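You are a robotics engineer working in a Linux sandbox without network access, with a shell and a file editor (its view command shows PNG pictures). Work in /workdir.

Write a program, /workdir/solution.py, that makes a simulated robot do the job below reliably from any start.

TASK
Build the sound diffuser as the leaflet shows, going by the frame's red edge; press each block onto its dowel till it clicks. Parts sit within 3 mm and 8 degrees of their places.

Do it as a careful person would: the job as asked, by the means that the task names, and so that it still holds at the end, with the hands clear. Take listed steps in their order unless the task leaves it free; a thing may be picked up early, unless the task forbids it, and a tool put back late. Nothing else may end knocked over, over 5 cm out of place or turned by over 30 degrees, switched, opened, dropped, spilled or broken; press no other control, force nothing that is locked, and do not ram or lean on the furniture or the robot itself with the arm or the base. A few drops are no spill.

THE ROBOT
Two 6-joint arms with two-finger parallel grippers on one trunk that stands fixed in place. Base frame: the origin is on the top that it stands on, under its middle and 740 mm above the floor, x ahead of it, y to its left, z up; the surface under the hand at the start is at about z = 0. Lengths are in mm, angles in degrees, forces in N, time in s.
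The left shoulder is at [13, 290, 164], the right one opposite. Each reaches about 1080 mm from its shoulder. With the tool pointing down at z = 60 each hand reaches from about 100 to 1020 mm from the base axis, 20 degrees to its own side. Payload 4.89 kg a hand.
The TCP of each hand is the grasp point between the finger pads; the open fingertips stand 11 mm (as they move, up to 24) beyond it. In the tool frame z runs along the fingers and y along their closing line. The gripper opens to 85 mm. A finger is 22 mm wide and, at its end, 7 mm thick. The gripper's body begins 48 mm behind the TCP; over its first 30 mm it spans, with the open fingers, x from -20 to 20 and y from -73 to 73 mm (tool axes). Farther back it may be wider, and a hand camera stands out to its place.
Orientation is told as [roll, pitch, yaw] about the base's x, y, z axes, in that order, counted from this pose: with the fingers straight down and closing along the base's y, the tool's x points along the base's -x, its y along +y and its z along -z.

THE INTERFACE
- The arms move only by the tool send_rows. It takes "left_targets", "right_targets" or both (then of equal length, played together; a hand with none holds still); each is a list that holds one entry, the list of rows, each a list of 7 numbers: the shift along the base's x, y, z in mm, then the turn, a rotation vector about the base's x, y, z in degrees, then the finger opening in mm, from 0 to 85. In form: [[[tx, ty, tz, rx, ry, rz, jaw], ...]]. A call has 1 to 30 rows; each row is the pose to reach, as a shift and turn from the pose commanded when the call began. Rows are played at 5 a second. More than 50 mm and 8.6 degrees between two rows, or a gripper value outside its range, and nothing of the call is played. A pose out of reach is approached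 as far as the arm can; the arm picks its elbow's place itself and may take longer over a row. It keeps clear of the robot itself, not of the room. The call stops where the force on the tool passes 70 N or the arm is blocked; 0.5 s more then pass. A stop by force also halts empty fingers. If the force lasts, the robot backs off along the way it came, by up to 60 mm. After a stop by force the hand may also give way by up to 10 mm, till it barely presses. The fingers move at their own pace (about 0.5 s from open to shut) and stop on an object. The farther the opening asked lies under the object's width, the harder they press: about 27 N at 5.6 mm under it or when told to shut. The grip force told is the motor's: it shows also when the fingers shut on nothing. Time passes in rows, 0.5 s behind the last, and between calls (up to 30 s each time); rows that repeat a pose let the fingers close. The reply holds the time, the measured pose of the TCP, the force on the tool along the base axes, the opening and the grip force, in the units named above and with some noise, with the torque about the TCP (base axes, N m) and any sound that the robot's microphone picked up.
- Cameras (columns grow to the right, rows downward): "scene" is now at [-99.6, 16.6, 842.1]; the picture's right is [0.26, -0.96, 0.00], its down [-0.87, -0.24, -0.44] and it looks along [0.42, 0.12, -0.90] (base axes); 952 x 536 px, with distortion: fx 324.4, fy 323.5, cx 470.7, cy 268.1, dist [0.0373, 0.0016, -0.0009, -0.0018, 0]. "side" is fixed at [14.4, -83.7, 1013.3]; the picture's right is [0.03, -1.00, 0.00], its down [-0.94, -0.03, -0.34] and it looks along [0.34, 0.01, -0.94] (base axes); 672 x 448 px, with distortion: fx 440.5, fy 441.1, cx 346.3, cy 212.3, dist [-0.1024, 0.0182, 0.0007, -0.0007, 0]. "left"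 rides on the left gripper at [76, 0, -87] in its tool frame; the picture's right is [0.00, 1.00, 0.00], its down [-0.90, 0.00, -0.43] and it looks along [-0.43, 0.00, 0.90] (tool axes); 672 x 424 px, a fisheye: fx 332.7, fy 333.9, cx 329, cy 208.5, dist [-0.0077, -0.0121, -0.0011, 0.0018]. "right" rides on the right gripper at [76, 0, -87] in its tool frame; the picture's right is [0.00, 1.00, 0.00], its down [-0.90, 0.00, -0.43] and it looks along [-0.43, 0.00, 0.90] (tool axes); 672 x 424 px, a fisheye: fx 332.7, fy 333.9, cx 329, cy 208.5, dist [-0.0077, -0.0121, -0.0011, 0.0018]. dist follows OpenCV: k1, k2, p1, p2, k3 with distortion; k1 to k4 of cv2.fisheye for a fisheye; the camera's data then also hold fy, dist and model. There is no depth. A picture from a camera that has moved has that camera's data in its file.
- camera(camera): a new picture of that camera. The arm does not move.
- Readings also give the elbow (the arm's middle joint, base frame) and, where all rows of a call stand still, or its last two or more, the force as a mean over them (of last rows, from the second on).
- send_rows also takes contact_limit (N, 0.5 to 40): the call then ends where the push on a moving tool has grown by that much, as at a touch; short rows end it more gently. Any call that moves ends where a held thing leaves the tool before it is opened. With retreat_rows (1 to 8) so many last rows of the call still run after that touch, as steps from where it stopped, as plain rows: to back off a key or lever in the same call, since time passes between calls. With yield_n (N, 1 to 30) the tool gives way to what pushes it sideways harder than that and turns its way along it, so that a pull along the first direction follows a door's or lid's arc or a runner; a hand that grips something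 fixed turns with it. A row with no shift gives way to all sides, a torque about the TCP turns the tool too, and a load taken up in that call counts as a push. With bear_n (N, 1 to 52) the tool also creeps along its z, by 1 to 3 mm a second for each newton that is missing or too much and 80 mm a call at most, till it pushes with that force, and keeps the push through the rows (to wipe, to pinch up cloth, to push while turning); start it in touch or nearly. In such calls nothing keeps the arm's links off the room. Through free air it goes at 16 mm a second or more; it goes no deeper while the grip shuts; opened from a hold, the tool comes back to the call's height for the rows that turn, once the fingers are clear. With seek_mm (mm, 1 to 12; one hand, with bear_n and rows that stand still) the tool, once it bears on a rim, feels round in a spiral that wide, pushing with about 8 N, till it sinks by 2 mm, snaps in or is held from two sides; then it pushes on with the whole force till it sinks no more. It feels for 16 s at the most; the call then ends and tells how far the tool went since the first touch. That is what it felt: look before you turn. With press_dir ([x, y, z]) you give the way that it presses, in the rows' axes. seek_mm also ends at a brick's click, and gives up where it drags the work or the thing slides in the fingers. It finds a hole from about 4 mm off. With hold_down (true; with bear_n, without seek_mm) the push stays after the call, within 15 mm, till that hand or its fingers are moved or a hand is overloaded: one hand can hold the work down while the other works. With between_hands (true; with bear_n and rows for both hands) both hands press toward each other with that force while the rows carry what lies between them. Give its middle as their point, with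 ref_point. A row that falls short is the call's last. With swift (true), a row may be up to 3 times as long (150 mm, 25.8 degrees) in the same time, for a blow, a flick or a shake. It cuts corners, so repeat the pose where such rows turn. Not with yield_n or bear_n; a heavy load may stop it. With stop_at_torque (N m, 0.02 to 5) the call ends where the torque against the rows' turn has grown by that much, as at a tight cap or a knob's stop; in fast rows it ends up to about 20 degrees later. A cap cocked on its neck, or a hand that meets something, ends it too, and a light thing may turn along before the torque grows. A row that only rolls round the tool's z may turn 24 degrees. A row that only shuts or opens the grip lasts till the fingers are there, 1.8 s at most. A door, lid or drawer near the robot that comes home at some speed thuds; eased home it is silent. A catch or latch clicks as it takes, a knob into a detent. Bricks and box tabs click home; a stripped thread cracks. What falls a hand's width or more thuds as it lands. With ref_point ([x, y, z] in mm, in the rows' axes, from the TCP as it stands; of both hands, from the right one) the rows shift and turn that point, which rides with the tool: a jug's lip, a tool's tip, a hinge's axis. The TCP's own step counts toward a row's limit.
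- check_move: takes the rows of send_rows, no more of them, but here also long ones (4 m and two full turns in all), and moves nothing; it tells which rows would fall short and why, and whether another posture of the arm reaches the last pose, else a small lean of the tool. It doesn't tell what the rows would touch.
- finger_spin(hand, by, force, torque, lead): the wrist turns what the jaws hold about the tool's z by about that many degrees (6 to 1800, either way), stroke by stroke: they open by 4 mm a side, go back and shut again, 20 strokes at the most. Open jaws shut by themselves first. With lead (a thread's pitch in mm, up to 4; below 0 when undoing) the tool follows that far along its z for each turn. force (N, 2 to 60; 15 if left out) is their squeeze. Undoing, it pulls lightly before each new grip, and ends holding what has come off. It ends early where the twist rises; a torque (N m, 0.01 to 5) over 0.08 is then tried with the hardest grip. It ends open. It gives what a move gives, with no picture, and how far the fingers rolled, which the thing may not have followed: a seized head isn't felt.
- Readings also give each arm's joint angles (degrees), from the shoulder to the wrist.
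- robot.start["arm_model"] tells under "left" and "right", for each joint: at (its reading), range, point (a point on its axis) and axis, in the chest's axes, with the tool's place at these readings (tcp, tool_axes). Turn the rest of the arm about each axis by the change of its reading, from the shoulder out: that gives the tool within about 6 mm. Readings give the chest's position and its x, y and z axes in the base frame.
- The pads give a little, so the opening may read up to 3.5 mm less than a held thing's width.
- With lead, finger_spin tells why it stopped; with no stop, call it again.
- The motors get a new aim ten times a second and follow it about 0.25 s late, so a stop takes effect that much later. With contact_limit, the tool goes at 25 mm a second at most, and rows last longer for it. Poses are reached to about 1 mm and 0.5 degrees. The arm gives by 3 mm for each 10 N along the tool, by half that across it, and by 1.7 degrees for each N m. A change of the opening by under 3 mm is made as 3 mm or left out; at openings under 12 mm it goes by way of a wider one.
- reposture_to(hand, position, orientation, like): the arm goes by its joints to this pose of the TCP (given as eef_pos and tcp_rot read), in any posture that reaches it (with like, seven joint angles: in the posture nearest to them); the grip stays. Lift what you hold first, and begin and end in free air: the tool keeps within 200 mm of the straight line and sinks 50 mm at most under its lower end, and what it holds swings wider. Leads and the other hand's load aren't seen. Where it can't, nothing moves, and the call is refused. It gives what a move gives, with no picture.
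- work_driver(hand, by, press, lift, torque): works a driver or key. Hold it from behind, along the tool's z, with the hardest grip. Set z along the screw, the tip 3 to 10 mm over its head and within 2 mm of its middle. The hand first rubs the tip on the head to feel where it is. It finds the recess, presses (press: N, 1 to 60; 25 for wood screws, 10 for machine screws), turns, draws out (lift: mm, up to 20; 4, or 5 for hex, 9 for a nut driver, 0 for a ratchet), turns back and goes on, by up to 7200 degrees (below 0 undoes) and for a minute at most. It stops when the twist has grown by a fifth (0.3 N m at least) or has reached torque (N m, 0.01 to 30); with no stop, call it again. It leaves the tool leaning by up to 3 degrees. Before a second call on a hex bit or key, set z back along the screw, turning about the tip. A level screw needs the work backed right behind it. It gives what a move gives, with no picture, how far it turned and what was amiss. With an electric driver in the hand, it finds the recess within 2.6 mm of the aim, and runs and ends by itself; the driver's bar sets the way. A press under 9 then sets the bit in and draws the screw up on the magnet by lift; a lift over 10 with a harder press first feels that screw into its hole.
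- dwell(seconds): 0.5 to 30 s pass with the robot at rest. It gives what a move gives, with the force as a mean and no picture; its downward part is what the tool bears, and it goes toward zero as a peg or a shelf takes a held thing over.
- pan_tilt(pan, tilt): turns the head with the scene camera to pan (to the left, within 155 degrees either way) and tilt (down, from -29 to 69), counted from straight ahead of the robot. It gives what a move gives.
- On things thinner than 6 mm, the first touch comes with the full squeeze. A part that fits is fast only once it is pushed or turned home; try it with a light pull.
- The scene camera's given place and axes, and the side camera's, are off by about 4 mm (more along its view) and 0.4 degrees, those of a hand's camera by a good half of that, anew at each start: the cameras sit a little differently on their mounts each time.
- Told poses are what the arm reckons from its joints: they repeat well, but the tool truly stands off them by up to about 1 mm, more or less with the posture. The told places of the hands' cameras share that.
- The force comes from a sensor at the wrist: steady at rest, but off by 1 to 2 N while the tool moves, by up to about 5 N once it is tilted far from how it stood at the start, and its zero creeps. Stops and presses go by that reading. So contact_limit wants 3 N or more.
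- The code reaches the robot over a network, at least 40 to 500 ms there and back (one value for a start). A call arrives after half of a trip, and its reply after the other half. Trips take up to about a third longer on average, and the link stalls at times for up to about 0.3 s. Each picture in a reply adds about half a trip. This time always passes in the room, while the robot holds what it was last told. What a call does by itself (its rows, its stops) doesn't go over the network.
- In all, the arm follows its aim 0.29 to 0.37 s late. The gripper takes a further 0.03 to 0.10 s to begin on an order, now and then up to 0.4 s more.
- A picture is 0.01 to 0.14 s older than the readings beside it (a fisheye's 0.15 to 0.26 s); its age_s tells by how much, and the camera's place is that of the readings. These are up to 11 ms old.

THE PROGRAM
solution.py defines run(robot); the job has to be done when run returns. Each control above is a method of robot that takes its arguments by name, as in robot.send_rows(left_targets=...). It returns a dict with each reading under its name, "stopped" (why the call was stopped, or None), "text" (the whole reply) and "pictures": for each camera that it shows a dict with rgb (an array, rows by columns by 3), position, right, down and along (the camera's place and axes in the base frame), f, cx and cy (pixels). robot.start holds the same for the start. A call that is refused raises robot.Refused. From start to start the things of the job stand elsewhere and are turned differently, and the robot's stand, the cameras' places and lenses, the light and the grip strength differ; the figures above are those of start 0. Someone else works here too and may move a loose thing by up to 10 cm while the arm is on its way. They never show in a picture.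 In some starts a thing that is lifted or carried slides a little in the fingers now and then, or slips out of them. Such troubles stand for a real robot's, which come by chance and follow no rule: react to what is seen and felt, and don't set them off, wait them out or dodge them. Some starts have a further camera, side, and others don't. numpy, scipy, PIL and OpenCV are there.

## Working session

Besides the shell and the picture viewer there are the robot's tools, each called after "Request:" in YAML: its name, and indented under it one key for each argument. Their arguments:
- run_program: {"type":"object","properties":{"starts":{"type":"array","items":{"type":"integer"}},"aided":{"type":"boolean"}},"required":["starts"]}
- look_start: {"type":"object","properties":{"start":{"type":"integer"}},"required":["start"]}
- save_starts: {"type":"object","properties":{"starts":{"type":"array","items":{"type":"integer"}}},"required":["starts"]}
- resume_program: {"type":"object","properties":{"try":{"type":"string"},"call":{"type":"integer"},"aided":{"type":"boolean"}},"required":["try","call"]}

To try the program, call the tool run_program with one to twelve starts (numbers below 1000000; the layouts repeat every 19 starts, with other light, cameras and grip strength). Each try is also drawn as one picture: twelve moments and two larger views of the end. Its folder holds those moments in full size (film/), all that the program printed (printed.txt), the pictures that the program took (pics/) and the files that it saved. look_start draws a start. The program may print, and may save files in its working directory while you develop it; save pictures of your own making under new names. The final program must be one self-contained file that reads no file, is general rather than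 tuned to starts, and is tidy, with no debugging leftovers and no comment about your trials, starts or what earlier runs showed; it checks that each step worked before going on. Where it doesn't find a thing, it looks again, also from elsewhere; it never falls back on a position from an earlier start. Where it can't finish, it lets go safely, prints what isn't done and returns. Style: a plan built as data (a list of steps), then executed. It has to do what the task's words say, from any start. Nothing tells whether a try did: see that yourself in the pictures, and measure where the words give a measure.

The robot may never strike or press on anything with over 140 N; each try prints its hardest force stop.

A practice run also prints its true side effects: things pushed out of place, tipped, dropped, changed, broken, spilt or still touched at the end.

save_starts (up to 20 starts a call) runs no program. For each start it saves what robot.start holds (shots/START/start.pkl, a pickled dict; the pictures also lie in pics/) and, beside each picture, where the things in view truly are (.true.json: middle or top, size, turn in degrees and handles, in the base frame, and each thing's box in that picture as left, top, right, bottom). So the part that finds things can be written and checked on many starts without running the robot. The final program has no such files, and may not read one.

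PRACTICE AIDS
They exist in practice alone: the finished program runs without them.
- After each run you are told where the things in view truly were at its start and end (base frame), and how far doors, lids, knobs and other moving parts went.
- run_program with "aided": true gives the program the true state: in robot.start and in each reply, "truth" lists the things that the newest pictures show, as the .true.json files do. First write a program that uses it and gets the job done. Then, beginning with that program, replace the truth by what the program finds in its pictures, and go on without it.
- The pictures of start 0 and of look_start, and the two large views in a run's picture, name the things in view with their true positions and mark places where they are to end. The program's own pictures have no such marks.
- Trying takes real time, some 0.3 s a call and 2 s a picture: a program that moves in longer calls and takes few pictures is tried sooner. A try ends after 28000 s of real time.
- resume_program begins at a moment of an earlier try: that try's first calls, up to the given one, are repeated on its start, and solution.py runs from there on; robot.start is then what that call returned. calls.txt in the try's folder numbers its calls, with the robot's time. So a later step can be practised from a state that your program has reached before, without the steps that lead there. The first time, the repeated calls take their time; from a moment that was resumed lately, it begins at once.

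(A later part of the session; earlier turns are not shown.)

```bash
cd /workdir && cat src/p6_plan.py
```

```text
# ---------------------------------------------------------------- planning moves

OVERLAP = 19.0
BACK_OFF, LIFT = 70.0, 35.0
RELEASE = 58.0
ROOM = 18.0
OVER_BLOCKS, SAFE_LEVEL = 175.0, 310.0
# Detours for the middle of a way, in joint angles.
BULGES = np.array([[0, 0, 0, 0, 0, 0], [0, 15, -25, -10, 0, 0], [-25, 0, 0, 0, 0, 0], [25, 0, 0, 0, 0, 0],
                   [0, -10, -10, -20, 0, 0]])
QUARTERS = np.array([turn(Z, angle) for angle in range(0, 360, 90)])
BOARDS = span((-900, 900), (-900, 900), (-100, BOARD_TOP))
UNSEEN_LEAFLET = span((420, 900), (-900, 900), (0, 275))

Pick = namedtuple("Pick", "hand grasp opening")


def top_grasps(block):
    """Tool poses, from the block, that take it squarely by its top."""
    return QUARTERS @ shift(z=block.height / 2 + fingertip(WIDTH) - OVERLAP) @ TOOL_DOWN


def side_grasps(block):
    """Tool poses, from the block, with the fingers on two long faces and slanted from its axis."""
    reach = block.height / 2 - 18
    grasps = np.array([quarter @ shift(z=along) @ turn(Y, slant) @ TOOL_DOWN @ shift(z=-back)
                       for quarter, slant, back, along in itertools.product(
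                           QUARTERS, range(-165, 181, 15), (8, 15, 22),
                           np.linspace(-reach, reach, 2 * int(reach / 15) + 1))])
    return grasps[box_gaps(inverse(grasps), block.half, stacked(hand_boxes(WIDTH)[6:])).min(1) > 4]


def end_grasps(block):
    """Tool poses, from the block, with the fingers on its ends. Only a short block has any."""
    return np.array([turn(Z, angle) @ turn(X, side) @ TOOL_DOWN @ shift(z=-back)
                     for angle, side, back in itertools.product(range(0, 360, 15), (90, -90), (8, 15))
                     if block.height < OPEN - 12]).reshape(-1, 4, 4)


def seat_of(block, place):
    """The pose of a block on the dowel at this place, from the frame."""
    return shift(*np.multiply(place, PITCH), FLOOR_TOP + block.height / 2)


class Planner:
    """Chooses poses and ways that the arms reach without touching anything. Only one arm works at a time."""

    def __init__(self, scene, hands):
        self.scene, self.hands = scene, hands
        self.whim = 0.0

    def cheapest(self, costs):
        """Indices of the finite costs, least first. After mishaps whim shuffles them a little."""
        order = np.argsort(costs + self.whim * RANDOM.normal(size=len(costs)))
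        return order[np.isfinite(costs[order])]

    def clearance(self, hand, poses, opening, but=None, in_hand=None):
        """The least gap from everything except but, which rides in the hand if in_hand is given.

        It is told up to 30 mm. The end of the arm's reach counts as an obstacle, too.
        """
        joints, spare = hand.arm.solve(poses)
        gaps, reached = ROOM + 7 * spare, spare > -5
        if not reached.any():
            return gaps
        poses, (root, forearm, wrist, _) = poses[reached], hand.arm.balls(joints[reached])
        unseen = [UNSEEN_LEAFLET] * (self.scene.leaflet.pose is None)
        things = stacked(self.scene.boxes(but) + HEAD_POST + unseen + [BOARDS])
        parts = stacked(hand_boxes(opening) + ([] if in_hand is None else [(in_hand, but.half)]))
        other = next(other for other in self.hands if other is not hand)
        centres, radii = other.arm.all_balls(other.standby)
        idle = centres[None], radii
        least = [box_gaps(poses[:, None] @ parts[0], parts[1], things)]
        for (centres, radii), steadiness in (((root[0][:, 4:], root[1][4:]), 3), (forearm, 1.5), (wrist, 1)):
            least.append(steadiness * (point_gaps(centres, things) - radii[:, None] - 4))
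        for centres, radii in (root, forearm, idle):
            least.append(point_gaps(apply_each(inverse(poses), centres), parts) - radii[:, None] - 4)
        for (centres, radii), (others, sizes) in ((wrist, root), (wrist, idle), (forearm, idle)):
            least.append(np.linalg.norm(centres[:, :, None] - others[:, None], axis=-1) - radii[:, None] - sizes - 4)
        gaps[reached] = np.min([part.min((1, 2)) for part in least] + [gaps[reached]], 0)
        return gaps

    def least_clearance(self, hand, poses, moves, opening, but=None, least=3.0):
        """As clearance, for each pose under all the moves (lift, back off); minus infinity if below least."""
        gaps = np.full(len(poses), np.inf)
        for lift, back in moves:
            left = gaps >= least
            moved = raised(poses[left], lift) @ shift(z=-back)
            gaps[left] = np.minimum(gaps[left], self.clearance(hand, moved, opening, but))
        return np.where(gaps >= least, gaps, -np.inf)

    def route(self, hand, start, goal, opening, block=None, in_hand=None):
        """The lowest clear way that goes up, across by the joints, and down; None if there is none."""
        ends = np.array([start, goal])
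        opening = opening if block is None else block.width_in(in_hand)
        margins = np.clip(self.clearance(hand, ends, opening, block, in_hand) - 2, [-16, 0], ROOM)

        def clear(path):
            away = np.linalg.norm(path[:, None, :3, 3] - ends[:, :3, 3], axis=-1)
            wanted = np.minimum((0.15 * away + margins).min(1), ROOM)
            return self.clearance(hand, path, opening, block, in_hand) >= wanted

        columns = [np.array([raised(end, lift) for lift in np.arange(0, max(520 - end[2, 3], 1), 12.5)]) for end in ends]
        counts = [np.append(clear(column), False).argmin() for column in columns]
        if counts[1] == 0:
            return None
        lowest = ends[:, 2, 3].min() if self.scene.certain else SAFE_LEVEL
        if block is None and distance(start, goal)[0] > 60:
            lowest = max(lowest, OVER_BLOCKS)
        stages = dict.fromkeys(tuple(int(np.clip((level - end[2, 3]) / 12.5 + 1.5, 1, max(count, 1)))
                                     for end, count in zip(ends, counts)) for level in np.arange(lowest, 530, 25))
        for bulge, (up, down) in itertools.product(BULGES, stages):
            first, last = hand.arm.solve([columns[0][up - 1], columns[1][down - 1]])[0]
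            parts = np.linspace(0, 1, int((np.abs(last - first) + 3 * np.abs(bulge)).max() / 2.5) + 2)[1:, None]
            across = hand.arm.poses(first + parts * (last - first) + np.sin(np.pi * parts) * bulge)
            if clear(across[::-4]).all() and clear(across).all():
                return [*columns[0][1:up], *across, *columns[1][:down][::-1]]
        return None

    def lifted(self, hand, block, grip):
        """The pose to which the hand lifts the block that it has gripped, to get it free of its neighbours."""
        poses = np.array([raised(grip, lift) for lift in np.arange(LIFT, 170, 15)])
        in_hand = inverse(grip) @ block.pose
        return poses[(self.clearance(hand, poses, block.width_in(in_hand), block, in_hand) > 2.5).argmax()]

    def effort(self, hand, poses):
        """A cost for the way from where the hand is to each pose."""
        turns = np.abs(hand.arm.solve(poses)[0] - hand.joints)
        return turns @ [1, 1, 1, 0.5, 0.5, 0.3] / 150

    def picks(self, block, grasps, costs=0.0):
        """The ways to take the block by one of the grasps, which are all equally wide; best first."""
        poses = block.pose @ grasps
        usable = (poses[:, 2, 2] < -0.3) & (np.abs(poses[:, 2, 1]) < 0.75)
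        if not usable.any():
            return []
        costs = (costs + 3 * np.abs(poses[:, 2, 1]))[usable]
        grasps, poses, width = grasps[usable], poses[usable], block.width_in(inverse(grasps[0]))
        options, totals = [], []
        for hand in self.hands:
            shut = self.least_clearance(hand, poses, [(0, 0), (LIFT / 2, 0), (LIFT, 0)], width, block)
            left, approach = np.isfinite(shut), [(0, back) for back in np.linspace(0, BACK_OFF, 5)]
            for play, narrowness in ((31.0, 0.0), (18.0, 0.6), (10.0, 1.6)):
                opening = min(width + play, OPEN)
                gaps = np.minimum(shut[left], self.least_clearance(hand, poses[left], approach, opening, block))
                options += [Pick(hand, grasp, opening) for grasp in grasps[left]]
                totals += [costs[left] + narrowness - 0.3 * np.minimum(gaps, 12) + self.effort(hand, poses[left])]
        return [options[index] for index in self.cheapest(np.concatenate(totals))]

    def seats(self, hand, block, in_hand, place):
        """The turns of the block on its dowel, as poses from the frame, that the hand can make; best first."""
        frame = self.scene.frame.pose
        seats = seat_of(block, place) @ QUARTERS
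        poses = frame @ seats @ inverse(in_hand)
        gaps = np.minimum(self.least_clearance(hand, poses, [(0, 0), (60, 0), (140, 0)], RELEASE, block, 1.0),
                          self.least_clearance(hand, raised(poses, 15), [(0, 0)], 0.0, block, 1.0))
        over_frame = poses[:, :2, 0] @ apply(frame, [0, 0, 0])[:2] - (poses[:, :2, 0] * poses[:, :2, 3]).sum(1)
        return seats[self.cheapest(0.3 * self.effort(hand, poses) - 0.2 * np.minimum(gaps, 8) - over_frame / PITCH)]

    def rests(self, hand, block, in_hand, spots, upright):
        """Poses on the spots, upright or lying, where the hand can leave the block and take it again; best first."""
        if upright:
            postures, again = [shift(z=block.height / 2)], top_grasps(block)
        else:
            postures = shift(z=WIDTH / 2) @ turn(Y, 90) @ QUARTERS
            again = QUARTERS @ np.array([turn(Y, 45), turn(Y, -45)])[:, None] @ TOOL_DOWN @ shift(z=-22)
        rests = [turn(Z, yaw) @ posture for posture in postures for yaw in range(0, 360, 20)
                 if (posture @ inverse(in_hand))[2, 2] < 0.05 and abs((posture @ inverse(in_hand))[2, 1]) < 0.3]
        rests = np.array([shift(*spot) @ rest for spot in spots for rest in rests]).reshape(-1, 4, 4)
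        poses = rests @ inverse(in_hand)
        joints, spare = hand.arm.solve(poses)
        start = hand.arm.solve([block.pose @ inverse(in_hand)])[0]
        costs = (np.abs(joints - start) @ [1, 1, 1, 0.5, 0.5, 0.3] / 150 + np.abs(joints[:, 4] - 90) / 100
                 + np.linalg.norm(rests[:, :2, 3] - block.pose[:2, 3], axis=1) / 150)
        order = self.cheapest(np.where(spare > 0, costs, np.inf))
        leaving = [(4, back) for back in np.linspace(0, BACK_OFF, 4)] + [(LIFT, 0), (50, BACK_OFF)]
        for batch in np.array_split(order, len(order) // 40 + 1):
            for index in batch[self.least_clearance(hand, poses[batch], leaving, OPEN, block) > 3]:
                retaken = rests[index] @ again.reshape(-1, 4, 4)
                if self.least_clearance(hand, retaken, [(5, 0), (5, BACK_OFF), (60, BACK_OFF)], 76.0, block).max() > 8:
                    yield rests[index]

    def viewpoints(self, block):
        """(hand, tool pose) from which the camera sees an end of the block closely, best first."""
        screens = bodies(self.scene.things(), block) + HEAD_POST
        options, totals = [], []
        turns = np.array([turn(Z, yaw) @ turn(Y, tilt) @ TOOL_DOWN for yaw in range(0, 360, 30) for tilt in (0, 25, -25)])
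        for end, swing, rise, reach in itertools.product((1, -1), (0, -25, 25), (0.7, 1.3), (175, 230)):
            face = apply(block.pose, np.array([[0, 0, 0], [1, 1, 0], [1, -1, 0], [-1, 1, 0], [-1, -1, 0]]) * 18
                         + end * block.height / 2 * Z)
            normal = end * block.pose[:3, 2]
            way = unit(apply(turn(Z, swing), normal) + rise * Z)
            eye = face[0] + reach * way
            if way @ normal < 0.55 or way[2] < 0.3 or hidden(eye, face, screens).any():
                continue
            for hand in self.hands:
                sideways, down, along = (-way @ (turns @ hand.lens)[:, :3, :3]).T
                poses = turns[(np.abs(sideways) < 0.6 * along) & (np.abs(down + 0.12 * along) < 0.25 * along)].copy()
                poses[:, :3, 3] = eye - poses[:, :3, :3] @ hand.lens[:3, 3]
                roomy = self.clearance(hand, poses, hand.opening) > 20
                options += [(hand, pose) for pose in poses[roomy]]
                totals += [reach / 100 - 4 * way @ normal + self.effort(hand, poses[roomy])]
        return [options[index] for index in self.cheapest(np.concatenate([[]] + totals))]

    def leeway(self, block, seat, level):
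        """The small shift from the seat that best clears the tops at this level; taller neighbours are guides."""
        taller = [rider for rider in self.scene.frame.riders if FLOOR_TOP + rider.height > level - 1]
        if level <= DOWEL_TOP or not taller:
            return np.eye(4)
        shifts = np.array([shift(x, y) for x, y in itertools.product(np.linspace(-2, 2, 17), repeat=2)])
        gaps = box_gaps(shifts @ seat, block.half, stacked([(rider.seat, rider.half + 200 * Z) for rider in taller]), 3.0)
        weights = [1.0 if FLOOR_TOP + rider.height < level + 1 else 0.15 for rider in taller]
        return shifts[np.argmin(np.exp(-2 * gaps) @ weights + 0.004 * np.linalg.norm(shifts[:, :2, 3], axis=1))]
```

```bash
cd /workdir && cat src/p7_work.py
```

```text
# ---------------------------------------------------------------- the work

# Tool poses for a survey, as (x, y, z, yaw) of the left hand; the right hand's are mirrored about y = 50.
NEAR_TOUR = [(300, 285, 300, 90), (280, 285, 330, 0), (300, 285, 300, -90),
             (300, 50, 250, -90), (300, 50, 300, 0), (300, 50, 250, 90)]
WIDE_TOUR = [(240, 150, 330, 30), (420, 480, 380, 90), (520, 430, 380, 0), (400, 330, 380, -60),
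             (330, 110, 340, 150), (260, 20, 320, -140)]
# Where a block is aimed from its seat, attempt by attempt, and how hard it is then pressed.
DITHER = [(0, 0), (0.7, 0.7), (-0.7, -0.7), (0.7, -0.7), (-0.7, 0.7), (0, 0), (1.5, 0), (0, 1.5), (-1.5, 0), (0, -1.5)]
PRESSES = (25.0, 38.0, 52.0, 52.0)
MOVES_PER_STEP = 16


class Builder:
    """Carries out the steps. Whatever goes amiss raises Mishap, and recover then looks at everything anew."""

    def __init__(self, robot):
        self.robot = robot
        self.hands = [Hand(robot, "right"), Hand(robot, "left")]
        self.scene = Scene()
        self.planner = Planner(self.scene, self.hands)
        self.calibrated = False

    # ---- going and looking

    def travel(self, hand, goal):
        """Takes the hand to the goal, the other hand parked. Tells whether there was a clear way."""
        other = next(other for other in self.hands if other is not hand)
        path = self.planner.route(hand, hand.aim, goal, hand.opening, hand.held, hand.in_hand)
        if path is None:
            return False
        self.park(other)
        hand.follow(path, 35.0 if hand.held else 45.0)
        return True

    def park(self, hand):
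        if not hand.parked:
            path = self.planner.route(hand, hand.aim, hand.parking, hand.opening)
            if path is None:
                raise Mishap(f"the {hand.name} hand has no clear way back")
            hand.follow(path)
        hand.standby = PARKED

    def rise(self, hand, level):
        """Lifts the hand straight up to the level, or as far as it reaches."""
        path = line(hand.aim, raised(hand.aim, max(level - hand.aim[2, 3], 0)))
        path = path[:np.append(hand.arm.solve(path)[1] > -3, False).argmin()]
        if path and distance(hand.aim, path[-1])[0] > 5:
            hand.follow(path, 30.0)

    def picture(self, hand):
        view = View(self.robot.camera(camera=hand.name)["pictures"][hand.name], hand.camera, hand.pose @ hand.lens)
        other = next(other for other in self.hands if other is not hand)
        (root, root_radii), (balls, radii) = hand.arm.balls(hand.joints[None])[0], other.arm.all_balls(other.joints)
        fingers = [(hand.pose @ pose, half) for pose, half in hand_boxes(min(hand.gap, OPEN))[:7]]
        view.blank(fingers, np.vstack([root[0], balls]), np.concatenate([root_radii, radii]))
        return view

    def look(self, hand):
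        """A new picture, in which the held block is measured and the other things are checked."""
        view, block = self.picture(hand), hand.held
        if block:
            block.pose = hand.pose @ hand.in_hand
            if not hand.gripping or measure_in_hand(block, view, hand.pose) < 0.4:
                raise Mishap(f"the {block.name} is not in the hand as it should be")
            hand.in_hand = inverse(hand.pose) @ block.pose
        for thing in self.scene.things():
            if self.scene.certain and thing is not block and has_moved(thing, view, self.scene.things()):
                raise Mishap(f"the {thing.name} has moved")
        return view

    def refit(self, thing, view, slack):
        fit([thing], [view], (10, 6, 3, 2, 2), self.scene.things(), slack=slack)
        if sharpness(thing, [view], self.scene.things(), 2.0) < 0.5:
            raise Mishap(f"the {thing.name} is not where it was")

    def survey(self):
        """Looks over the table with both hands till all things are found, from more places if need be."""
        self.scene.certain = False
        for tour in (NEAR_TOUR, NEAR_TOUR + WIDE_TOUR, WIDE_TOUR + NEAR_TOUR):
            views = []
            for hand in sorted(self.hands, key=lambda hand: (hand.parked, hand.name)):
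                side = 1 if hand.name == "left" else -1
                for x, y, z, yaw in tour:
                    if self.travel(hand, shift(x, 50 + side * (y - 50), z) @ turn(Z, side * yaw) @ TOOL_DOWN):
                        views.append(self.picture(hand))
            self.scene.update(views, [] if self.calibrated else [hand.camera for hand in self.hands])
            if self.scene.certain:
                self.calibrated = True
                return
        raise Mishap("not found: " + ", ".join(thing.name for thing in self.scene.missing()))

    def inspect(self, block):
        """Looks closely at an end of the block, to learn which end is bored."""
        seen_from = []
        for hand, pose in self.planner.viewpoints(block):
            eye = (pose @ hand.lens)[:3, 3]
            if any(np.linalg.norm(eye - earlier) < 110 for earlier in seen_from) or not self.travel(hand, pose):
                continue
            view = self.look(hand)
            self.refit(block, view, [3] * 6)
            read_bore(block, view, self.scene.things())
            seen_from.append(eye)
            if block.bore_known or len(seen_from) == 3:
                return

    # ---- handling a block

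    def take(self, block, pick):
        """Grips the block and lifts it. Tells whether it did; it does not if a close look changes the plan."""
        hand = pick.hand
        hand.opening = pick.opening
        if not self.travel(hand, block.pose @ pick.grasp @ shift(z=-BACK_OFF)):
            raise Mishap(f"there is no clear way to the {block.name}")
        view, planned = self.look(hand), block.pose
        self.refit(block, view, [4] * 6)
        choose_axis(block, [view], self.scene.things())
        read_bore(block, view, self.scene.things())
        off, askew = distance(planned, block.pose)
        if off > 4 or askew > 6:
            return False
        goal = block.pose @ pick.grasp
        hand.straight(goal @ shift(z=-BACK_OFF))
        block.handled += 1
        if hand.feel(goal, 6.0):
            self.withdraw(hand)
            raise Mishap(f"the fingers met something on the way to the {block.name}")
        hand.set_jaw(GRIP)
        hand.held, hand.in_hand = block, inverse(hand.pose) @ block.pose
        if not hand.gripping:
            self.let_go(hand, pick.opening - block.width_in(hand.in_hand))
            self.withdraw(hand)
            raise Mishap(f"the fingers did not close on the {block.name}")
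        hand.straight(self.planner.lifted(hand, block, hand.aim), 15.0)
        self.look(hand)
        return True

    def withdraw(self, hand):
        hand.straight(hand.aim @ shift(z=-BACK_OFF))

    def let_go(self, hand, play):
        """Opens the fingers till they are wider than the block by play."""
        block, in_hand = hand.held, hand.in_hand
        block.pose = hand.pose @ in_hand
        hand.held = hand.in_hand = None
        hand.set_jaw(min(block.width_in(in_hand) + play, OPEN))

    def set_down(self, hand):
        """Leaves the held block on the bare mat: upright if the hand can, or else lying."""
        block = hand.held
        spots = self.scene.spots(block)
        rests = (rest for upright in (True, False)
                 for rest in itertools.islice(self.planner.rests(hand, block, hand.in_hand, spots, upright), 25))
        rest = next((rest for rest in rests if self.travel(hand, raised(rest, LIFT) @ inverse(hand.in_hand))), None)
        if rest is None:
            raise Mishap(f"there is no room to set down the {block.name}")
        self.look(hand)
        hand.straight(raised(rest, 12) @ inverse(hand.in_hand))
        touched = hand.feel(raised(rest, -8) @ inverse(hand.in_hand), 4.0, 2.0)
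        if not (touched and hand.gripping and abs((hand.pose @ hand.in_hand - rest)[2, 3]) < 6):
            self.scene.bare &= np.linalg.norm(GROUND - rest[:3, 3] * [1, 1, 0], axis=-1) > 25
            raise Mishap(f"the {block.name} did not come to rest on the mat")
        self.let_go(hand, 25.0)
        self.withdraw(hand)

    def lower(self, hand, seat, dither):
        """Lowers the held block past its neighbours and onto its dowel. Tells whether it went all the way."""
        block, frame = hand.held, self.scene.frame
        tops = {FLOOR_TOP + rider.height for rider in frame.riders
                if np.abs(rider.seat - seat)[:2, 3].max() < 1.5 * PITCH}

        def pose_at(height, level):
            aside = shift(*dither, height - FLOOR_TOP) @ self.planner.leeway(block, seat, level)
            return frame.pose @ aside @ seat @ inverse(hand.in_hand)

        def down():
            return hand.clicked or hand.gripping and hand.pose[2, 3] < pose_at(FLOOR_TOP + 6, DOWEL_TOP)[2, 3]

        for level in sorted(tops | {DOWEL_TOP}, reverse=True):
            if hand.feel(pose_at(level + 4, level), 6.0):
                return down()
            hand.square_up()
            if level > DOWEL_TOP and hand.feel(pose_at(level - 6, level), 5.0, 2.0):
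                return down()
        if not hand.feel(pose_at(DOWEL_TOP - 10, DOWEL_TOP), 12.0, 1.5):
            hand.feel(pose_at(FLOOR_TOP - 4, DOWEL_TOP), 7.0, 2.0)
        if hand.gripping and not down():
            hand.seek()
        return down()

    def mount(self, hand, place):
        """Sets the held block onto the dowel at this place and lets go."""
        block, frame = hand.held, self.scene.frame
        seat = next((seat for seat in self.planner.seats(hand, block, hand.in_hand, place)
                     if self.travel(hand, self.over(seat) @ inverse(hand.in_hand))), None)
        if seat is None:
            raise Mishap(f"the {block.name} cannot be brought over its dowel")
        hand.clicked = False
        for dither in DITHER:
            self.refit(frame, self.look(hand), [5, 5, 1.0, 0.1, 0.1, 3])
            if not any(np.allclose(seat, other) for other in self.planner.seats(hand, block, hand.in_hand, place)):
                raise Mishap(f"the {block.name} has shifted too far in the hand")
            start = hand.aim
            if self.lower(hand, seat, dither):
                break
            hand.straight(raised(hand.aim, start[2, 3] - hand.aim[2, 3]), 10.0)
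        else:
            block.bore_known = False
            raise Mishap(f"the {block.name} does not go onto its dowel")
        block.seat = seat
        frame.riders.append(block)
        self.let_go(hand, RELEASE - WIDTH)
        frame.move(frame.pose)
        hand.straight(raised(hand.aim, OVERLAP + 22))
        block.pressed = block.clicked = hand.clicked

    def press_home(self, block):
        """Presses on the mounted block's top with the shut fingers, ever harder till it clicks."""
        tops = block.pose @ shift(z=block.height / 2 + fingertip(0.0)) @ QUARTERS @ TOOL_DOWN
        for hand in sorted(self.hands, key=lambda hand: hand.parked):
            hand.opening, hand.clicked = 0.0, False
            top = next((top for top in tops[np.argsort(self.planner.effort(hand, tops))]
                        if self.travel(hand, raised(top, 14))), None)
            if top is not None:
                break
            hand.opening = OPEN
        else:
            raise Mishap(f"no hand reaches the top of the {block.name}")
        if not hand.feel(raised(top, -8), 6.0, 2.5) and not hand.clicked:
            raise Mishap(f"the {block.name} is not on its dowel")
        for force in PRESSES:
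            if not hand.clicked:
                hand.press(force)
        block.pressed, block.clicked = True, hand.clicked
        hand.opening = OPEN
        hand.straight(raised(top, 50))

    # ---- choosing what to do

    def workable(self, block, pick, goals):
        """Whether the hand gets to the pick, and from there with the block to one of the first few goals."""
        hand, grip = pick.hand, block.pose @ pick.grasp
        return (any(self.planner.route(hand, self.planner.lifted(hand, block, grip), goal @ pick.grasp, GRIP,
                                       block, inverse(pick.grasp)) for goal in itertools.islice(goals, 3))
                and self.planner.route(hand, hand.aim, grip @ shift(z=-BACK_OFF), pick.opening) is not None)

    def over(self, seat):
        """The pose in which a block waits over its seat, clear of all that is on the frame."""
        top = max([DOWEL_TOP] + [FLOOR_TOP + rider.height for rider in self.scene.frame.riders])
        return raised(self.scene.frame.pose @ seat, top + 22 - FLOOR_TOP)

    def mounting_pick(self, block, place):
        """A way to take the upright block from which the same hand can set it onto its dowel."""
        for pick in self.planner.picks(block, top_grasps(block)) if block.upright else []:
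            if self.workable(block, pick, map(self.over, self.planner.seats(pick.hand, block, inverse(pick.grasp), place))):
                return pick
        return None

    def moving_pick(self, block, grasps, upright):
        """A way to take the block from which the same hand can leave it on the bare mat, upright or lying."""
        pick_slant = np.degrees(np.arccos(np.clip(-(block.pose @ grasps)[:, 2, 2], -1, 1)))
        lean = -grasps[:, 2, 2] if upright else np.hypot(grasps[:, 0, 2], grasps[:, 1, 2])
        rest_slant = np.degrees(np.arccos(np.clip(lean, -1, 1)))
        backed = np.linalg.norm(grasps[:, :2, 3], axis=1) / np.maximum(np.linalg.norm(grasps[:, :2, 2], axis=1), 0.1)
        costs = (pick_slant ** 2 + rest_slant ** 2) / 1500 + np.abs(grasps[:, 2, 3]) / 25 + backed / 12
        spots, usable = self.scene.spots(block), rest_slant < 91
        for pick in self.planner.picks(block, grasps[usable], costs[usable])[:80]:
            rests = self.planner.rests(pick.hand, block, inverse(pick.grasp), spots, upright)
            if self.workable(block, pick, (raised(rest, LIFT) for rest in rests)):
                return pick
        return None

    def move_aside(self, block):
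        """Moves the block to the bare mat, upright if that can be done. Tells whether there was a way."""
        if not (block.bore_known or block.upright):
            self.inspect(block)
        pick = (self.moving_pick(block, side_grasps(block), upright=True)
                or self.moving_pick(block, side_grasps(block), upright=False)
                or self.moving_pick(block, end_grasps(block), upright=False))
        if pick and self.take(block, pick):
            self.set_down(pick.hand)
        return pick is not None

    def advance(self, step):
        """Makes one move toward the step: presses or mounts a block, stands one up, or clears the way to one."""
        if self.rider_at(step.place):
            return self.press_home(self.rider_at(step.place))
        blocks = sorted((block for block in self.scene.loose() if block.colour == step.colour),
                        key=lambda block: (block.handled // 4, not block.upright))
        for block in blocks:
            pick = self.mounting_pick(block, step.place)
            if pick:
                if self.take(block, pick):
                    self.mount(pick.hand, step.place)
                return
            if self.move_aside(block):
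                return
        neighbours = [other for other in self.scene.loose() if other not in blocks]
        neighbours.sort(key=lambda other: distance(other.pose, blocks[0].pose)[0] + 100 * other.handled)
        if not any(self.move_aside(other) for other in neighbours[:3]):
            raise Mishap(f"no {step.colour} block can be reached")

    def empty(self, hand):
        """Sets down what the hand holds, if need be just where it is, and lifts the hand clear."""
        if hand.held and hand.gripping:
            with contextlib.suppress(Mishap):
                self.rise(hand, 220.0)
                self.set_down(hand)
        if hand.held:
            if hand.gripping:
                hand.feel(raised(hand.aim, -hand.aim[2, 3]), 4.0)
            self.let_go(hand, RELEASE - WIDTH)
        self.rise(hand, SAFE_LEVEL if self.calibrated else 400.0)
        hand.opening = OPEN

    def recover(self):
        """Gets the hands empty and clear, and finds all things anew."""
        for hand in self.hands:
            self.empty(hand)
            if not self.calibrated:
                hand.standby = hand.joints
        if not self.calibrated:
            with contextlib.suppress(Mishap):
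                self.park(self.hands[0])
            for hand in reversed(self.hands):
                self.park(hand)
        self.survey()

    def rider_at(self, place):
        return next((rider for rider in self.scene.frame.riders
                     if np.allclose(rider.seat[:2, 3], np.multiply(place, PITCH))), None)

    def carry_out(self, step):
        """Tells whether the step got done."""
        self.planner.whim = 0.0
        for _ in range(MOVES_PER_STEP):
            try:
                if not self.scene.certain:
                    self.recover()
                self.advance(step)
            except (Mishap, self.robot.Refused) as mishap:
                print(f"The {step.colour} block for {step.place}: {mishap}.")
                self.scene.certain = False
                self.planner.whim += 0.15
            if self.rider_at(step.place) and self.rider_at(step.place).pressed:
                return True
        return False

    def finish(self):
        for hand in self.hands:
            with contextlib.suppress(Mishap, self.robot.Refused):
                if not hand.parked:
                    self.empty(hand)
                    self.park(hand)


def run(robot):
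    builder = Builder(robot)
    for step in PLAN:
        if not builder.carry_out(step):
            break
    builder.finish()
    for step in PLAN:
        block = builder.rider_at(step.place)
        if not (block and block.clicked):
            print(f"Not done: the {step.colour} block for {step.place} "
                  + ("has not clicked." if block else "is not on its dowel."))
```

Request:
run_program:
  starts: [1,4,5,15]

```text
start 1: the program ran to its end; ended at 810 s after 330 calls; force stops 0; side effects: none; picture: runs/012_start1/film.png
truly, at the start (base frame, mm): diffuser frame middle [304.0, 37.0, 18.0], turned -92.0 degrees; cream diffuser block middle [355.0, 189.0, 27.0], turned -56.0 degrees; cream diffuser block middle [250.0, -100.0, 28.0], turned -10.0 degrees; orange diffuser block middle [251.0, 320.0, 31.0], turned -1.0 degrees; orange diffuser block middle [202.0, -212.0, 31.0], turned 89.0 degrees; teal diffuser block middle [272.0, 245.0, 56.0], turned -94.0 degrees; teal diffuser block middle [352.0, -109.0, 31.0], turned 64.0 degrees; brown diffuser block middle [368.0, 284.0, 31.0], turned 69.0 degrees; brown diffuser block middle [399.0, -183.0, 31.0], turned 0.0 degrees; diffuser leaflet middle [570.0, 40.0, 133.0], turned -90.0 degrees; second block board middle [320.0, -181.0, 4.0], turned -95.0 degrees
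truly, at the end (base frame, mm): diffuser frame middle [304.0, 37.0, 18.0], turned -92.0 degrees; cream diffuser block middle [350.0, 36.0, 35.0], turned -2.0 degrees; cream diffuser block middle [260.0, 85.0, 35.0], turned 178.0 degrees; orange diffuser block middle [256.0, -7.0, 49.0], turned 88.0 degrees; orange diffuser block middle [306.0, 84.0, 49.0], turned -92.0 degrees; teal diffuser block middle [349.0, -10.0, 63.0], turned -92.0 degrees; teal diffuser block middle [258.0, 39.0, 63.0], turned -2.0 degrees; brown diffuser block middle [352.0, 82.0, 77.0], turned -92.0 degrees; brown diffuser block middle [304.0, 37.0, 77.0], turned -2.0 degrees
The orange block for (-1, -1): the brown block has moved.

start 4: the program ran to its end; ended at 1259 s after 547 calls; force stops 1, the hardest at 70 N; side effects: none; picture: runs/012_start4/film.png
truly, at the start (base frame, mm): diffuser frame middle [193.0, 82.0, 18.0], turned -93.0 degrees; cream diffuser block middle [179.0, 296.0, 28.0], turned -106.0 degrees; cream diffuser block middle [352.0, -83.0, 28.0], turned -17.0 degrees; orange diffuser block middle [172.0, 367.0, 31.0], turned -136.0 degrees; orange diffuser block middle [206.0, -214.0, 29.0], turned -99.0 degrees; teal diffuser block middle [271.0, 284.0, 56.0], turned -94.0 degrees; teal diffuser block middle [241.0, -93.0, 31.0], turned -135.0 degrees; brown diffuser block middle [317.0, 349.0, 31.0], turned 125.0 degrees; brown diffuser block middle [369.0, -200.0, 31.0], turned -28.0 degrees; diffuser leaflet middle [530.0, 103.0, 133.0], turned -89.0 degrees
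truly, at the end (base frame, mm): diffuser frame middle [194.0, 82.0, 18.0], turned -93.0 degrees; cream diffuser block middle [240.0, 79.0, 35.0], turned 177.0 degrees; cream diffuser block middle [150.0, 130.0, 35.0], turned 177.0 degrees; orange diffuser block middle [172.0, 367.0, 31.0], turned -135.0 degrees; orange diffuser block middle [196.0, 128.0, 49.0], turned -93.0 degrees; teal diffuser block middle [270.0, 286.0, 56.0], turned -94.0 degrees; teal diffuser block middle [355.0, -370.0, 48.0], turned 160.0 degrees; brown diffuser block middle [320.0, 469.0, 62.0], turned -140.0 degrees; brown diffuser block middle [496.0, -230.0, 62.0], turned -39.0 degrees
The orange block for (-1, -1): the fingers did not close on the teal block.
The orange block for (-1, -1): the fingers did not close on the teal block.
The orange block for (-1, -1): the fingers did not close on the teal block.
The orange block for (-1, -1): the fingers did not close on the teal block.
The orange block for (-1, -1): the fingers did not close on the teal block.
The orange block for (-1, -1): the fingers did not close on the brown block.
The orange block for (-1, -1): the fingers did not close on the teal block.
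The orange block for (-1, -1): the fingers did not close on the brown block.
The orange block for (-1, -1): the fingers did not close on the teal block.
Not done: the orange block for (-1, -1) is not on its dowel.
Not done: the teal block for (1, -1) is not on its dowel.
Not done: the teal block for (-1, 0) is not on its dowel.
Not done: the brown block for (1, 1) is not on its dowel.
Not done: the brown block for (0, 0) is not on its dowel.

start 5: the program ran to its end; ended at 5201 s after 2137 calls; force stops 0; side effects: none; picture: runs/012_start5/film.png
truly, at the start (base frame, mm): diffuser frame middle [342.0, 37.0, 18.0], turned 84.0 degrees; cream diffuser block middle [225.0, 192.0, 28.0], turned 32.0 degrees; cream diffuser block middle [413.0, -137.0, 28.0], turned 159.0 degrees; orange diffuser block middle [420.0, 229.0, 31.0], turned -174.0 degrees; orange diffuser block middle [206.0, -187.0, 31.0], turned 133.0 degrees; teal diffuser block middle [335.0, 212.0, 56.0], turned -86.0 degrees; teal diffuser block middle [279.0, -138.0, 31.0], turned -16.0 degrees; brown diffuser block middle [195.0, 291.0, 30.0], turned -180.0 degrees; brown diffuser block middle [387.0, -240.0, 70.0], turned -95.0 degrees; diffuser leaflet middle [580.0, 91.0, 133.0], turned -89.0 degrees; second block board middle [318.0, -196.0, 4.0], turned -91.0 degrees
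truly, at the end (base frame, mm): diffuser frame middle [342.0, 37.0, 18.0], turned 84.0 degrees; cream diffuser block middle [296.0, 42.0, 35.0], turned -96.0 degrees; cream diffuser block middle [382.0, -14.0, 35.0], turned -96.0 degrees; orange diffuser block middle [337.0, -9.0, 49.0], turned -96.0 degrees; orange diffuser block middle [393.0, 78.0, 49.0], turned -6.0 degrees; teal diffuser block middle [301.0, 88.0, 63.0], turned -6.0 degrees; teal diffuser block middle [388.0, 32.0, 63.0], turned 174.0 degrees; brown diffuser block middle [195.0, 291.0, 30.0], turned -180.0 degrees; brown diffuser block middle [495.0, -229.0, 62.0], turned -170.0 degrees
The brown block for (1, 1): the orange block has moved.
The brown block for (1, 1): not found: brown block.
The brown block for (1, 1): not found: brown block.
The brown block for (1, 1): not found: brown block.
The brown block for (1, 1): not found: brown block.
The brown block for (1, 1): not found: brown block.
The brown block for (1, 1): not found: brown block.
The brown block for (1, 1): not found: brown block.
The brown block for (1, 1): not found: brown block.
The brown block for (1, 1): not found: brown block.
The brown block for (1, 1): not found: brown block.
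The brown block for (1, 1): not found: brown block.
The brown block for (1, 1): not found: brown block.
The brown block for (1, 1): not found: brown block.
The brown block for (1, 1): not found: brown block.
The brown block for (1, 1): not found: brown block.
Not done: the brown block for (1, 1) is not on its dowel.
Not done: the brown block for (0, 0) is not on its dowel.

start 15: the program ran to its end; ended at 741 s after 343 calls; force stops 0; side effects: none; picture: runs/012_start15/film.png
truly, at the start (base frame, mm): diffuser frame middle [296.0, 47.0, 18.0], turned -92.0 degrees; cream diffuser block middle [198.0, 211.0, 28.0], turned -130.0 degrees; cream diffuser block middle [214.0, -139.0, 28.0], turned -99.0 degrees; orange diffuser block middle [393.0, 241.0, 31.0], turned 165.0 degrees; orange diffuser block middle [220.0, -241.0, 31.0], turned 86.0 degrees; teal diffuser block middle [304.0, 208.0, 56.0], turned -85.0 degrees; teal diffuser block middle [333.0, -118.0, 31.0], turned 116.0 degrees; brown diffuser block middle [341.0, 319.0, 31.0], turned 69.0 degrees; brown diffuser block middle [384.0, -237.0, 31.0], turned 169.0 degrees; diffuser leaflet middle [566.0, 48.0, 133.0], turned -93.0 degrees; second block board middle [299.0, -188.0, 4.0], turned -94.0 degrees; first block board middle [299.0, 251.0, 4.0], turned -89.0 degrees
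truly, at the end (base frame, mm): diffuser frame middle [296.0, 50.0, 18.0], turned -91.0 degrees; cream diffuser block middle [342.0, 49.0, 35.0], turned -91.0 degrees; cream diffuser block middle [250.0, 96.0, 35.0], turned -91.0 degrees; orange diffuser block middle [296.0, 96.0, 49.0], turned 87.0 degrees; orange diffuser block middle [249.0, 4.0, 49.0], turned -91.0 degrees; teal diffuser block middle [341.0, 3.0, 63.0], turned -91.0 degrees; teal diffuser block middle [249.0, 50.0, 63.0], turned -1.0 degrees; brown diffuser block middle [296.0, 50.0, 77.0], turned -91.0 degrees; brown diffuser block middle [342.0, 95.0, 77.0], turned 179.0 degrees
The cream block for (-1, 1): the fingers did not close on the cream block.
The teal block for (-1, 0): the cream block has moved.
```

```bash
cd /workdir && for s in 1 15; do echo == $s; grep -c snap runs/012_start$s/log.txt; grep -vE "rows|err |look|inhand" runs/012_start$s/log.txt | grep -E "!!|hole|mount|press|set_down" | tr '\n' ';' | cut -c1-2500; echo; done
```

```text
== 1
8
34 t95      hole cream block 1 0.45;39 t105 mount right (1, 0);47 t123 press_home cream block;54 t138      hole cream block 1 0.25;59 t148 mount right (-1, 1);67 t170 press_home cream block;73 t182      hole orange block -1 0.90;80 t201 set_down right;89 t222      hole orange block 1 0.86;94 t233 mount right (0, 1);106 t261 press_home orange block;113 t277      hole orange block -1 13.37;115 t284 !! take the brown block has moved;115 t284 !! move_aside the brown block has moved;115 t284 !! advance the brown block has moved;151 t377 set_down left;164 t408 set_down left;173 t429      hole orange block 1 0.75;178 t440 mount left (-1, -1);188 t466      hole teal block 1 1.12;193 t476 mount left (1, -1);203 t499 press_home teal block;208 t511      hole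 teal block -1 6.90;215 t526 set_down left;224 t549      hole teal block 1 0.44;229 t559 mount left (-1, 0);240 t585 press_home teal block;248 t607      hole brown block 1 13.19;255 t624 set_down left;264 t648      hole brown block 1 0.66;269 t659 mount left (1, 1);280 t686 press_home brown block;285 t696      hole brown block -1 8.41;293 t718 set_down left;302 t747      hole brown block 1 0.59;307 t757 mount left (0, 0);324 t794 press_home brown block;

== 15
8
34 t82      hole cream block 1 0.54;39 t91 mount right (1, 0);47 t106 press_home cream block;53 t117      hole cream block 1 0.44;58 t127 !! take the fingers did not close on the cream block;58 t127 !! advance the fingers did not close on the cream block;88 t195      hole cream block 1 0.48;93 t204 mount left (-1, 1);103 t237      hole orange block -1 1.06;110 t248 set_down left;118 t266      hole orange block 1 1.07;123 t274 mount left (0, 1);133 t309 press_home orange block;140 t324      hole orange block -1 0.82;143 t330      hole orange block 1 0.60;148 t339 set_down left;157 t361      hole orange block 1 1.55;162 t370 mount left (-1, -1);172 t391      hole teal block 1 1.01;177 t400 mount left (1, -1);188 t419 press_home teal block;193 t428      hole teal block -1 0.71;200 t440 !! take the cream block has moved;200 t440 !! move_aside the cream block has moved;200 t440 !! advance the cream block has moved;201 t443 set_down left;240 t534      hole teal block 1 0.30;245 t542 mount left (-1, 0);256 t565 press_home teal block;262 t578      hole brown block 1 0.75;264 t583      hole brown block 1 0.89;269 t592 set_down left;278 t613      hole brown block 1 0.62;283 t621 mount left (1, 1);295 t645 press_home brown block;301 t658      hole brown block -1 11.96;308 t673 set_down left;316 t689      hole brown block 1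 0.67;321 t698 mount left (0, 0);336 t724 press_home brown block;
```

View /workdir/runs/012_start5/film.png

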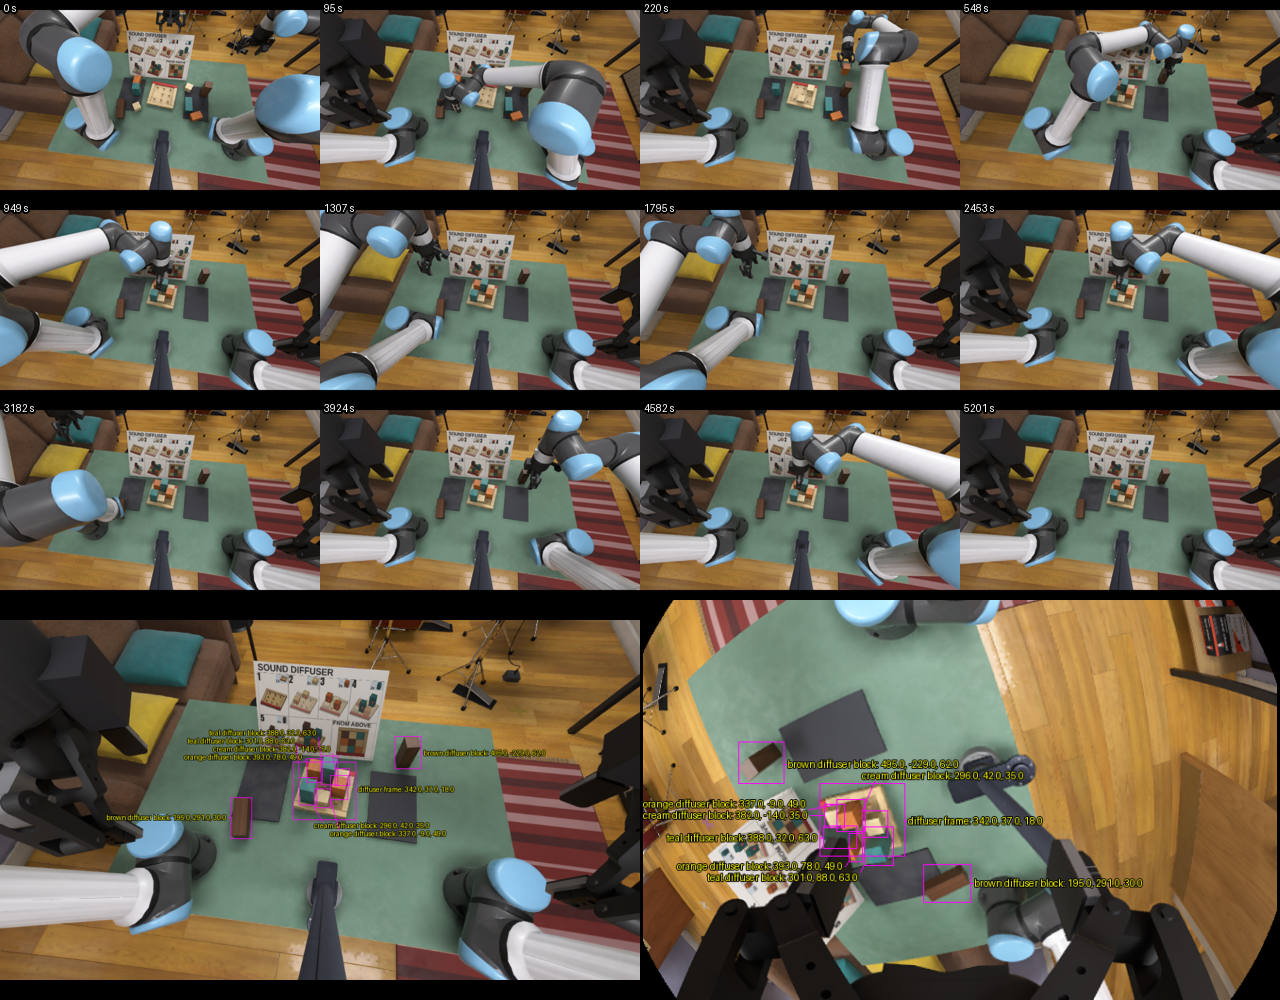

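```bash
cd /workdir && grep -vE "rows|err " runs/012_start5/log.txt | awk '$1>=235 && $1<=330' | cut -c1-170 | head -70; ls runs/012_start5/pics | wc -l; cat rl.py
```

```text
1844
# read a dev run: pictures paired with the TCP pose of the last move
from tl import *
import re,json,glob,os
def tcp(p,r):
    m=shift(*p); m[:3,:3]=Rotation.from_euler('xyz',r,degrees=True).as_matrix(); return m@TOOL_DOWN
def pics(run):
    moves={}
    for l in open(run+'/log.txt'):
        m=re.match(r'(\d+) t\d+\s+rows (\w) \d+ (\{.*?\})? ?(\[.*?\]) (\[.*?\]) F.*gap ([\d.]+)',l)
        if m: moves[int(m[1])]=(m[2],tcp(eval(m[4]),eval(m[5])),float(m[6]))
    calls=[int(l.split()[0]) for l in open(run+'/calls.txt') if 'camera' in l]
    fs=[f for f in sorted(glob.glob(run+'/pics/*.json')) if not os.path.basename(f).startswith('000') and 'true' not in f]
    out=[]
    for n,f in zip(calls,fs):
        name=f.split('_')[-1][:-5]; k=max([c for c in moves if c<n and moves[c][0]==name[0]])
        c=json.load(open(f)); c['name']=name; c['file']=f[:-5]+'.png'; c['tcp']=moves[k][1]; c['gap']=moves[k][2]; c['call']=n
        out.append(c)
    return out
def rgb(c):
    c['rgb']=cv2.imread(c['file'])[:,:,::-1]; return c
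```

```bash
cd /workdir && grep -vE "err " runs/012_start4/log.txt | grep -n -B12 -A3 "did not close" | grep -vE "move_aside|advance" | cut -c1-200 | head -60
```

```text
173-114 t258      hole orange block -1 0.77
175-114 t258 take teal block 
176-115 t266    rows l 12  [271.2, 284.0, 133.4] [0.3, 0.0, -4.0] F [-0.2, -0.4, 0.5] gap 76.0  
177-115 t266 look left
178-116 t266      refit teal block [ 0.75  0.42 -1.   -0.38  0.22 -0.14] sharp 0.94
179-116 t266      hole teal block 1 0.77
180-117 t268    rows l 4  [272.1, 284.8, 131.8] [-0.2, -0.1, -4.0] F [-0.4, -0.7, 0.1] gap 76.0  
181-118 t271    rows l 14 {'contact_limit': 6.0} [271.8, 284.8, 62.1] [-0.2, 0.0, -4.0] F [-0.3, -1.3, 0.5] gap 76.0  
182-119 t273    rows l 2  [271.9, 284.8, 62.6] [-0.3, -0.2, -4.0] F [-0.1, -0.9, 2.3] gap 56.5  
183-120 t274    rows l 2  [271.7, 284.8, 62.3] [-0.4, 0.3, -4.0] F [-0.1, -0.3, 0.4] gap 76.0  
184-121 t276    rows l 6  [271.9, 284.4, 132.6] [-0.4, 0.3, -4.0] F [-0.3, -0.7, -0.2] gap 76.0  
185:121 t276 !! take the fingers did not close on the teal block
188-121 t276 recover
189-122 t278    rows l 9  [271.9, 284.7, 309.9] [-0.4, 0.3, -4.0] F [-0.1, -0.7, -0.2] gap 76.0  
190-122 t278 survey
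--
249-166 t383 take teal block 
250-167 t393    rows l 27  [0.5, 193.1, 616.6] [-0.1, 0.1, -70.1] F [0.6, -1.3, -0.1] gap 70.0  
251-168 t399    rows r 24  [270.9, 284.2, 132.8] [0.0, -0.5, 85.8] F [0.5, 0.5, -0.1] gap 76.5  
252-168 t399 look right
253-169 t399      refit teal block [-0.84  0.4  -0.37 -0.25 -0.18 -0.14] sharp 0.94
254-169 t399      hole teal block 1 1.04
255-170 t400    rows r 4  [270.7, 285.3, 132.6] [-0.1, 0.0, 85.8] F [0.7, 0.3, -0.6] gap 76.5  
256-171 t404    rows r 14 {'contact_limit': 6.0} [270.5, 285.3, 62.7] [-0.1, 0.0, 85.8] F [0.3, 0.5, -0.1] gap 76.5  
257-172 t406    rows r 2  [270.7, 285.4, 63.7] [-0.1, -0.1, 85.8] F [0.4, 0.7, 2.2] gap 54.8  
258-173 t407    rows r 2  [270.6, 285.4, 62.6] [-0.1, 0.0, 85.8] F [-0.1, 0.6, -0.2] gap 76.5  
259-174 t409    rows r 6  [270.1, 285.5, 132.5] [-0.1, 0.0, 85.8] F [0.5, 0.8, -0.7] gap 76.5  
260:174 t409 !! take the fingers did not close on the teal block
263-174 t409 recover
264-175 t412    rows r 9  [270.0, 285.4, 309.8] [-0.1, 0.0, 85.8] F [0.3, 0.8, -0.5] gap 76.5  
265-175 t412 survey
--
296-204 t485    rows l 24  [20.0, 167.0, 601.6] [0.0, 0.2, -57.5] F [0.4, -1.0, -0.4] gap 85.2  
297-205 t486    rows l 4  [0.2, 192.6, 616.9] [0.1, 0.0, -69.9] F [0.1, -1.2, -0.1] gap 85.2  
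298-206 t492    rows r 23  [373.2, 194.4, 276.7] [0.5, 0.0, -79.5] F [0.4, 0.5, -0.8] gap 76.5  
299-207 t494    rows r 7  [270.5, 284.6, 133.5] [0.2, 0.2, -94.0] F [0.3, 0.4, -0.4] gap 76.5  
300-207 t494 look right
301-208 t494      refit teal block [ 0.35 -2.45 -0.77 -0.23  0.32  0.27] sharp 0.92
302-208 t494      hole teal block 1 1.15
303-209 t495    rows r 4  [271.8, 283.1, 132.7] [-0.1, -0.1, -94.0] F [0.4, 0.4, -0.7] gap 76.5  
304-210 t499    rows r 14 {'contact_limit': 6.0} [270.9, 283.0, 63.1] [-0.1, -0.1, -94.0] F [0.3, 0.4, -0.4] gap 76.5  
305-211 t500    rows r 2  [270.7, 283.0, 64.0] [-0.1, -0.1, -94.0] F [0.6, -0.2, 1.7] gap 54.8  
306-212 t502    rows r 2  [271.1, 283.1, 63.1] [0.0, 0.0, -94.0] F [0.2, 0.3, -0.7] gap 76.0  
307-213 t503    rows r 6  [271.0, 283.1, 132.6] [0.0, -0.1, -94.0] F [0.4, 0.5, -0.9] gap 76.0  
308:213 t503 !! take the fingers did not close on the teal block
311-213 t503 recover
312-214 t506    rows r 9  [270.9, 283.2, 310.0] [0.0, 0.0, -94.0] F [0.6, 0.0, -1.1] gap 76.0  
313-214 t506 survey
--
366-254 t592 take teal block 
367-255 t598    rows l 12  [270.9, 284.8, 132.8] [-0.1, -0.3, 86.0] F [-0.1, -0.9, 0.7] gap 76.5  
368-255 t598 look left
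369-256 t598      refit teal block [-0.47  0.17 -0.21 -0.24 -0.01 -0.  ] sharp 0.94
370-256 t598      hole teal block 1 1.29
371-257 t600    rows l 4  [270.6, 285.6, 133.0] [-0.1, -0.3, 86.0] F [0.0, -1.0, 0.7] gap 76.5  
372-258 t604    rows l 15 {'contact_limit': 6.0} [271.1, 285.7, 63.1] [-0.1, -0.3, 86.0] F [0.0, -1.2, 0.6] gap 76.5  
373-259 t605    rows l 2  [271.3, 285.5, 64.1] [-0.2, 0.0, 86.0] F [0.9, -0.8, 3.1] gap 55.2  
374-260 t607    rows l 2  [271.3, 285.5, 63.0] [-0.2, 0.0, 86.0] F [0.5, -1.1, 0.7] gap 76.5  
375-261 t608    rows l 6  [270.7, 285.4, 132.7] [-0.2, 0.0, 86.0] F [0.4, -0.7, -0.2] gap 76.5  
376:261 t608 !! take the fingers did not close on the teal block
```

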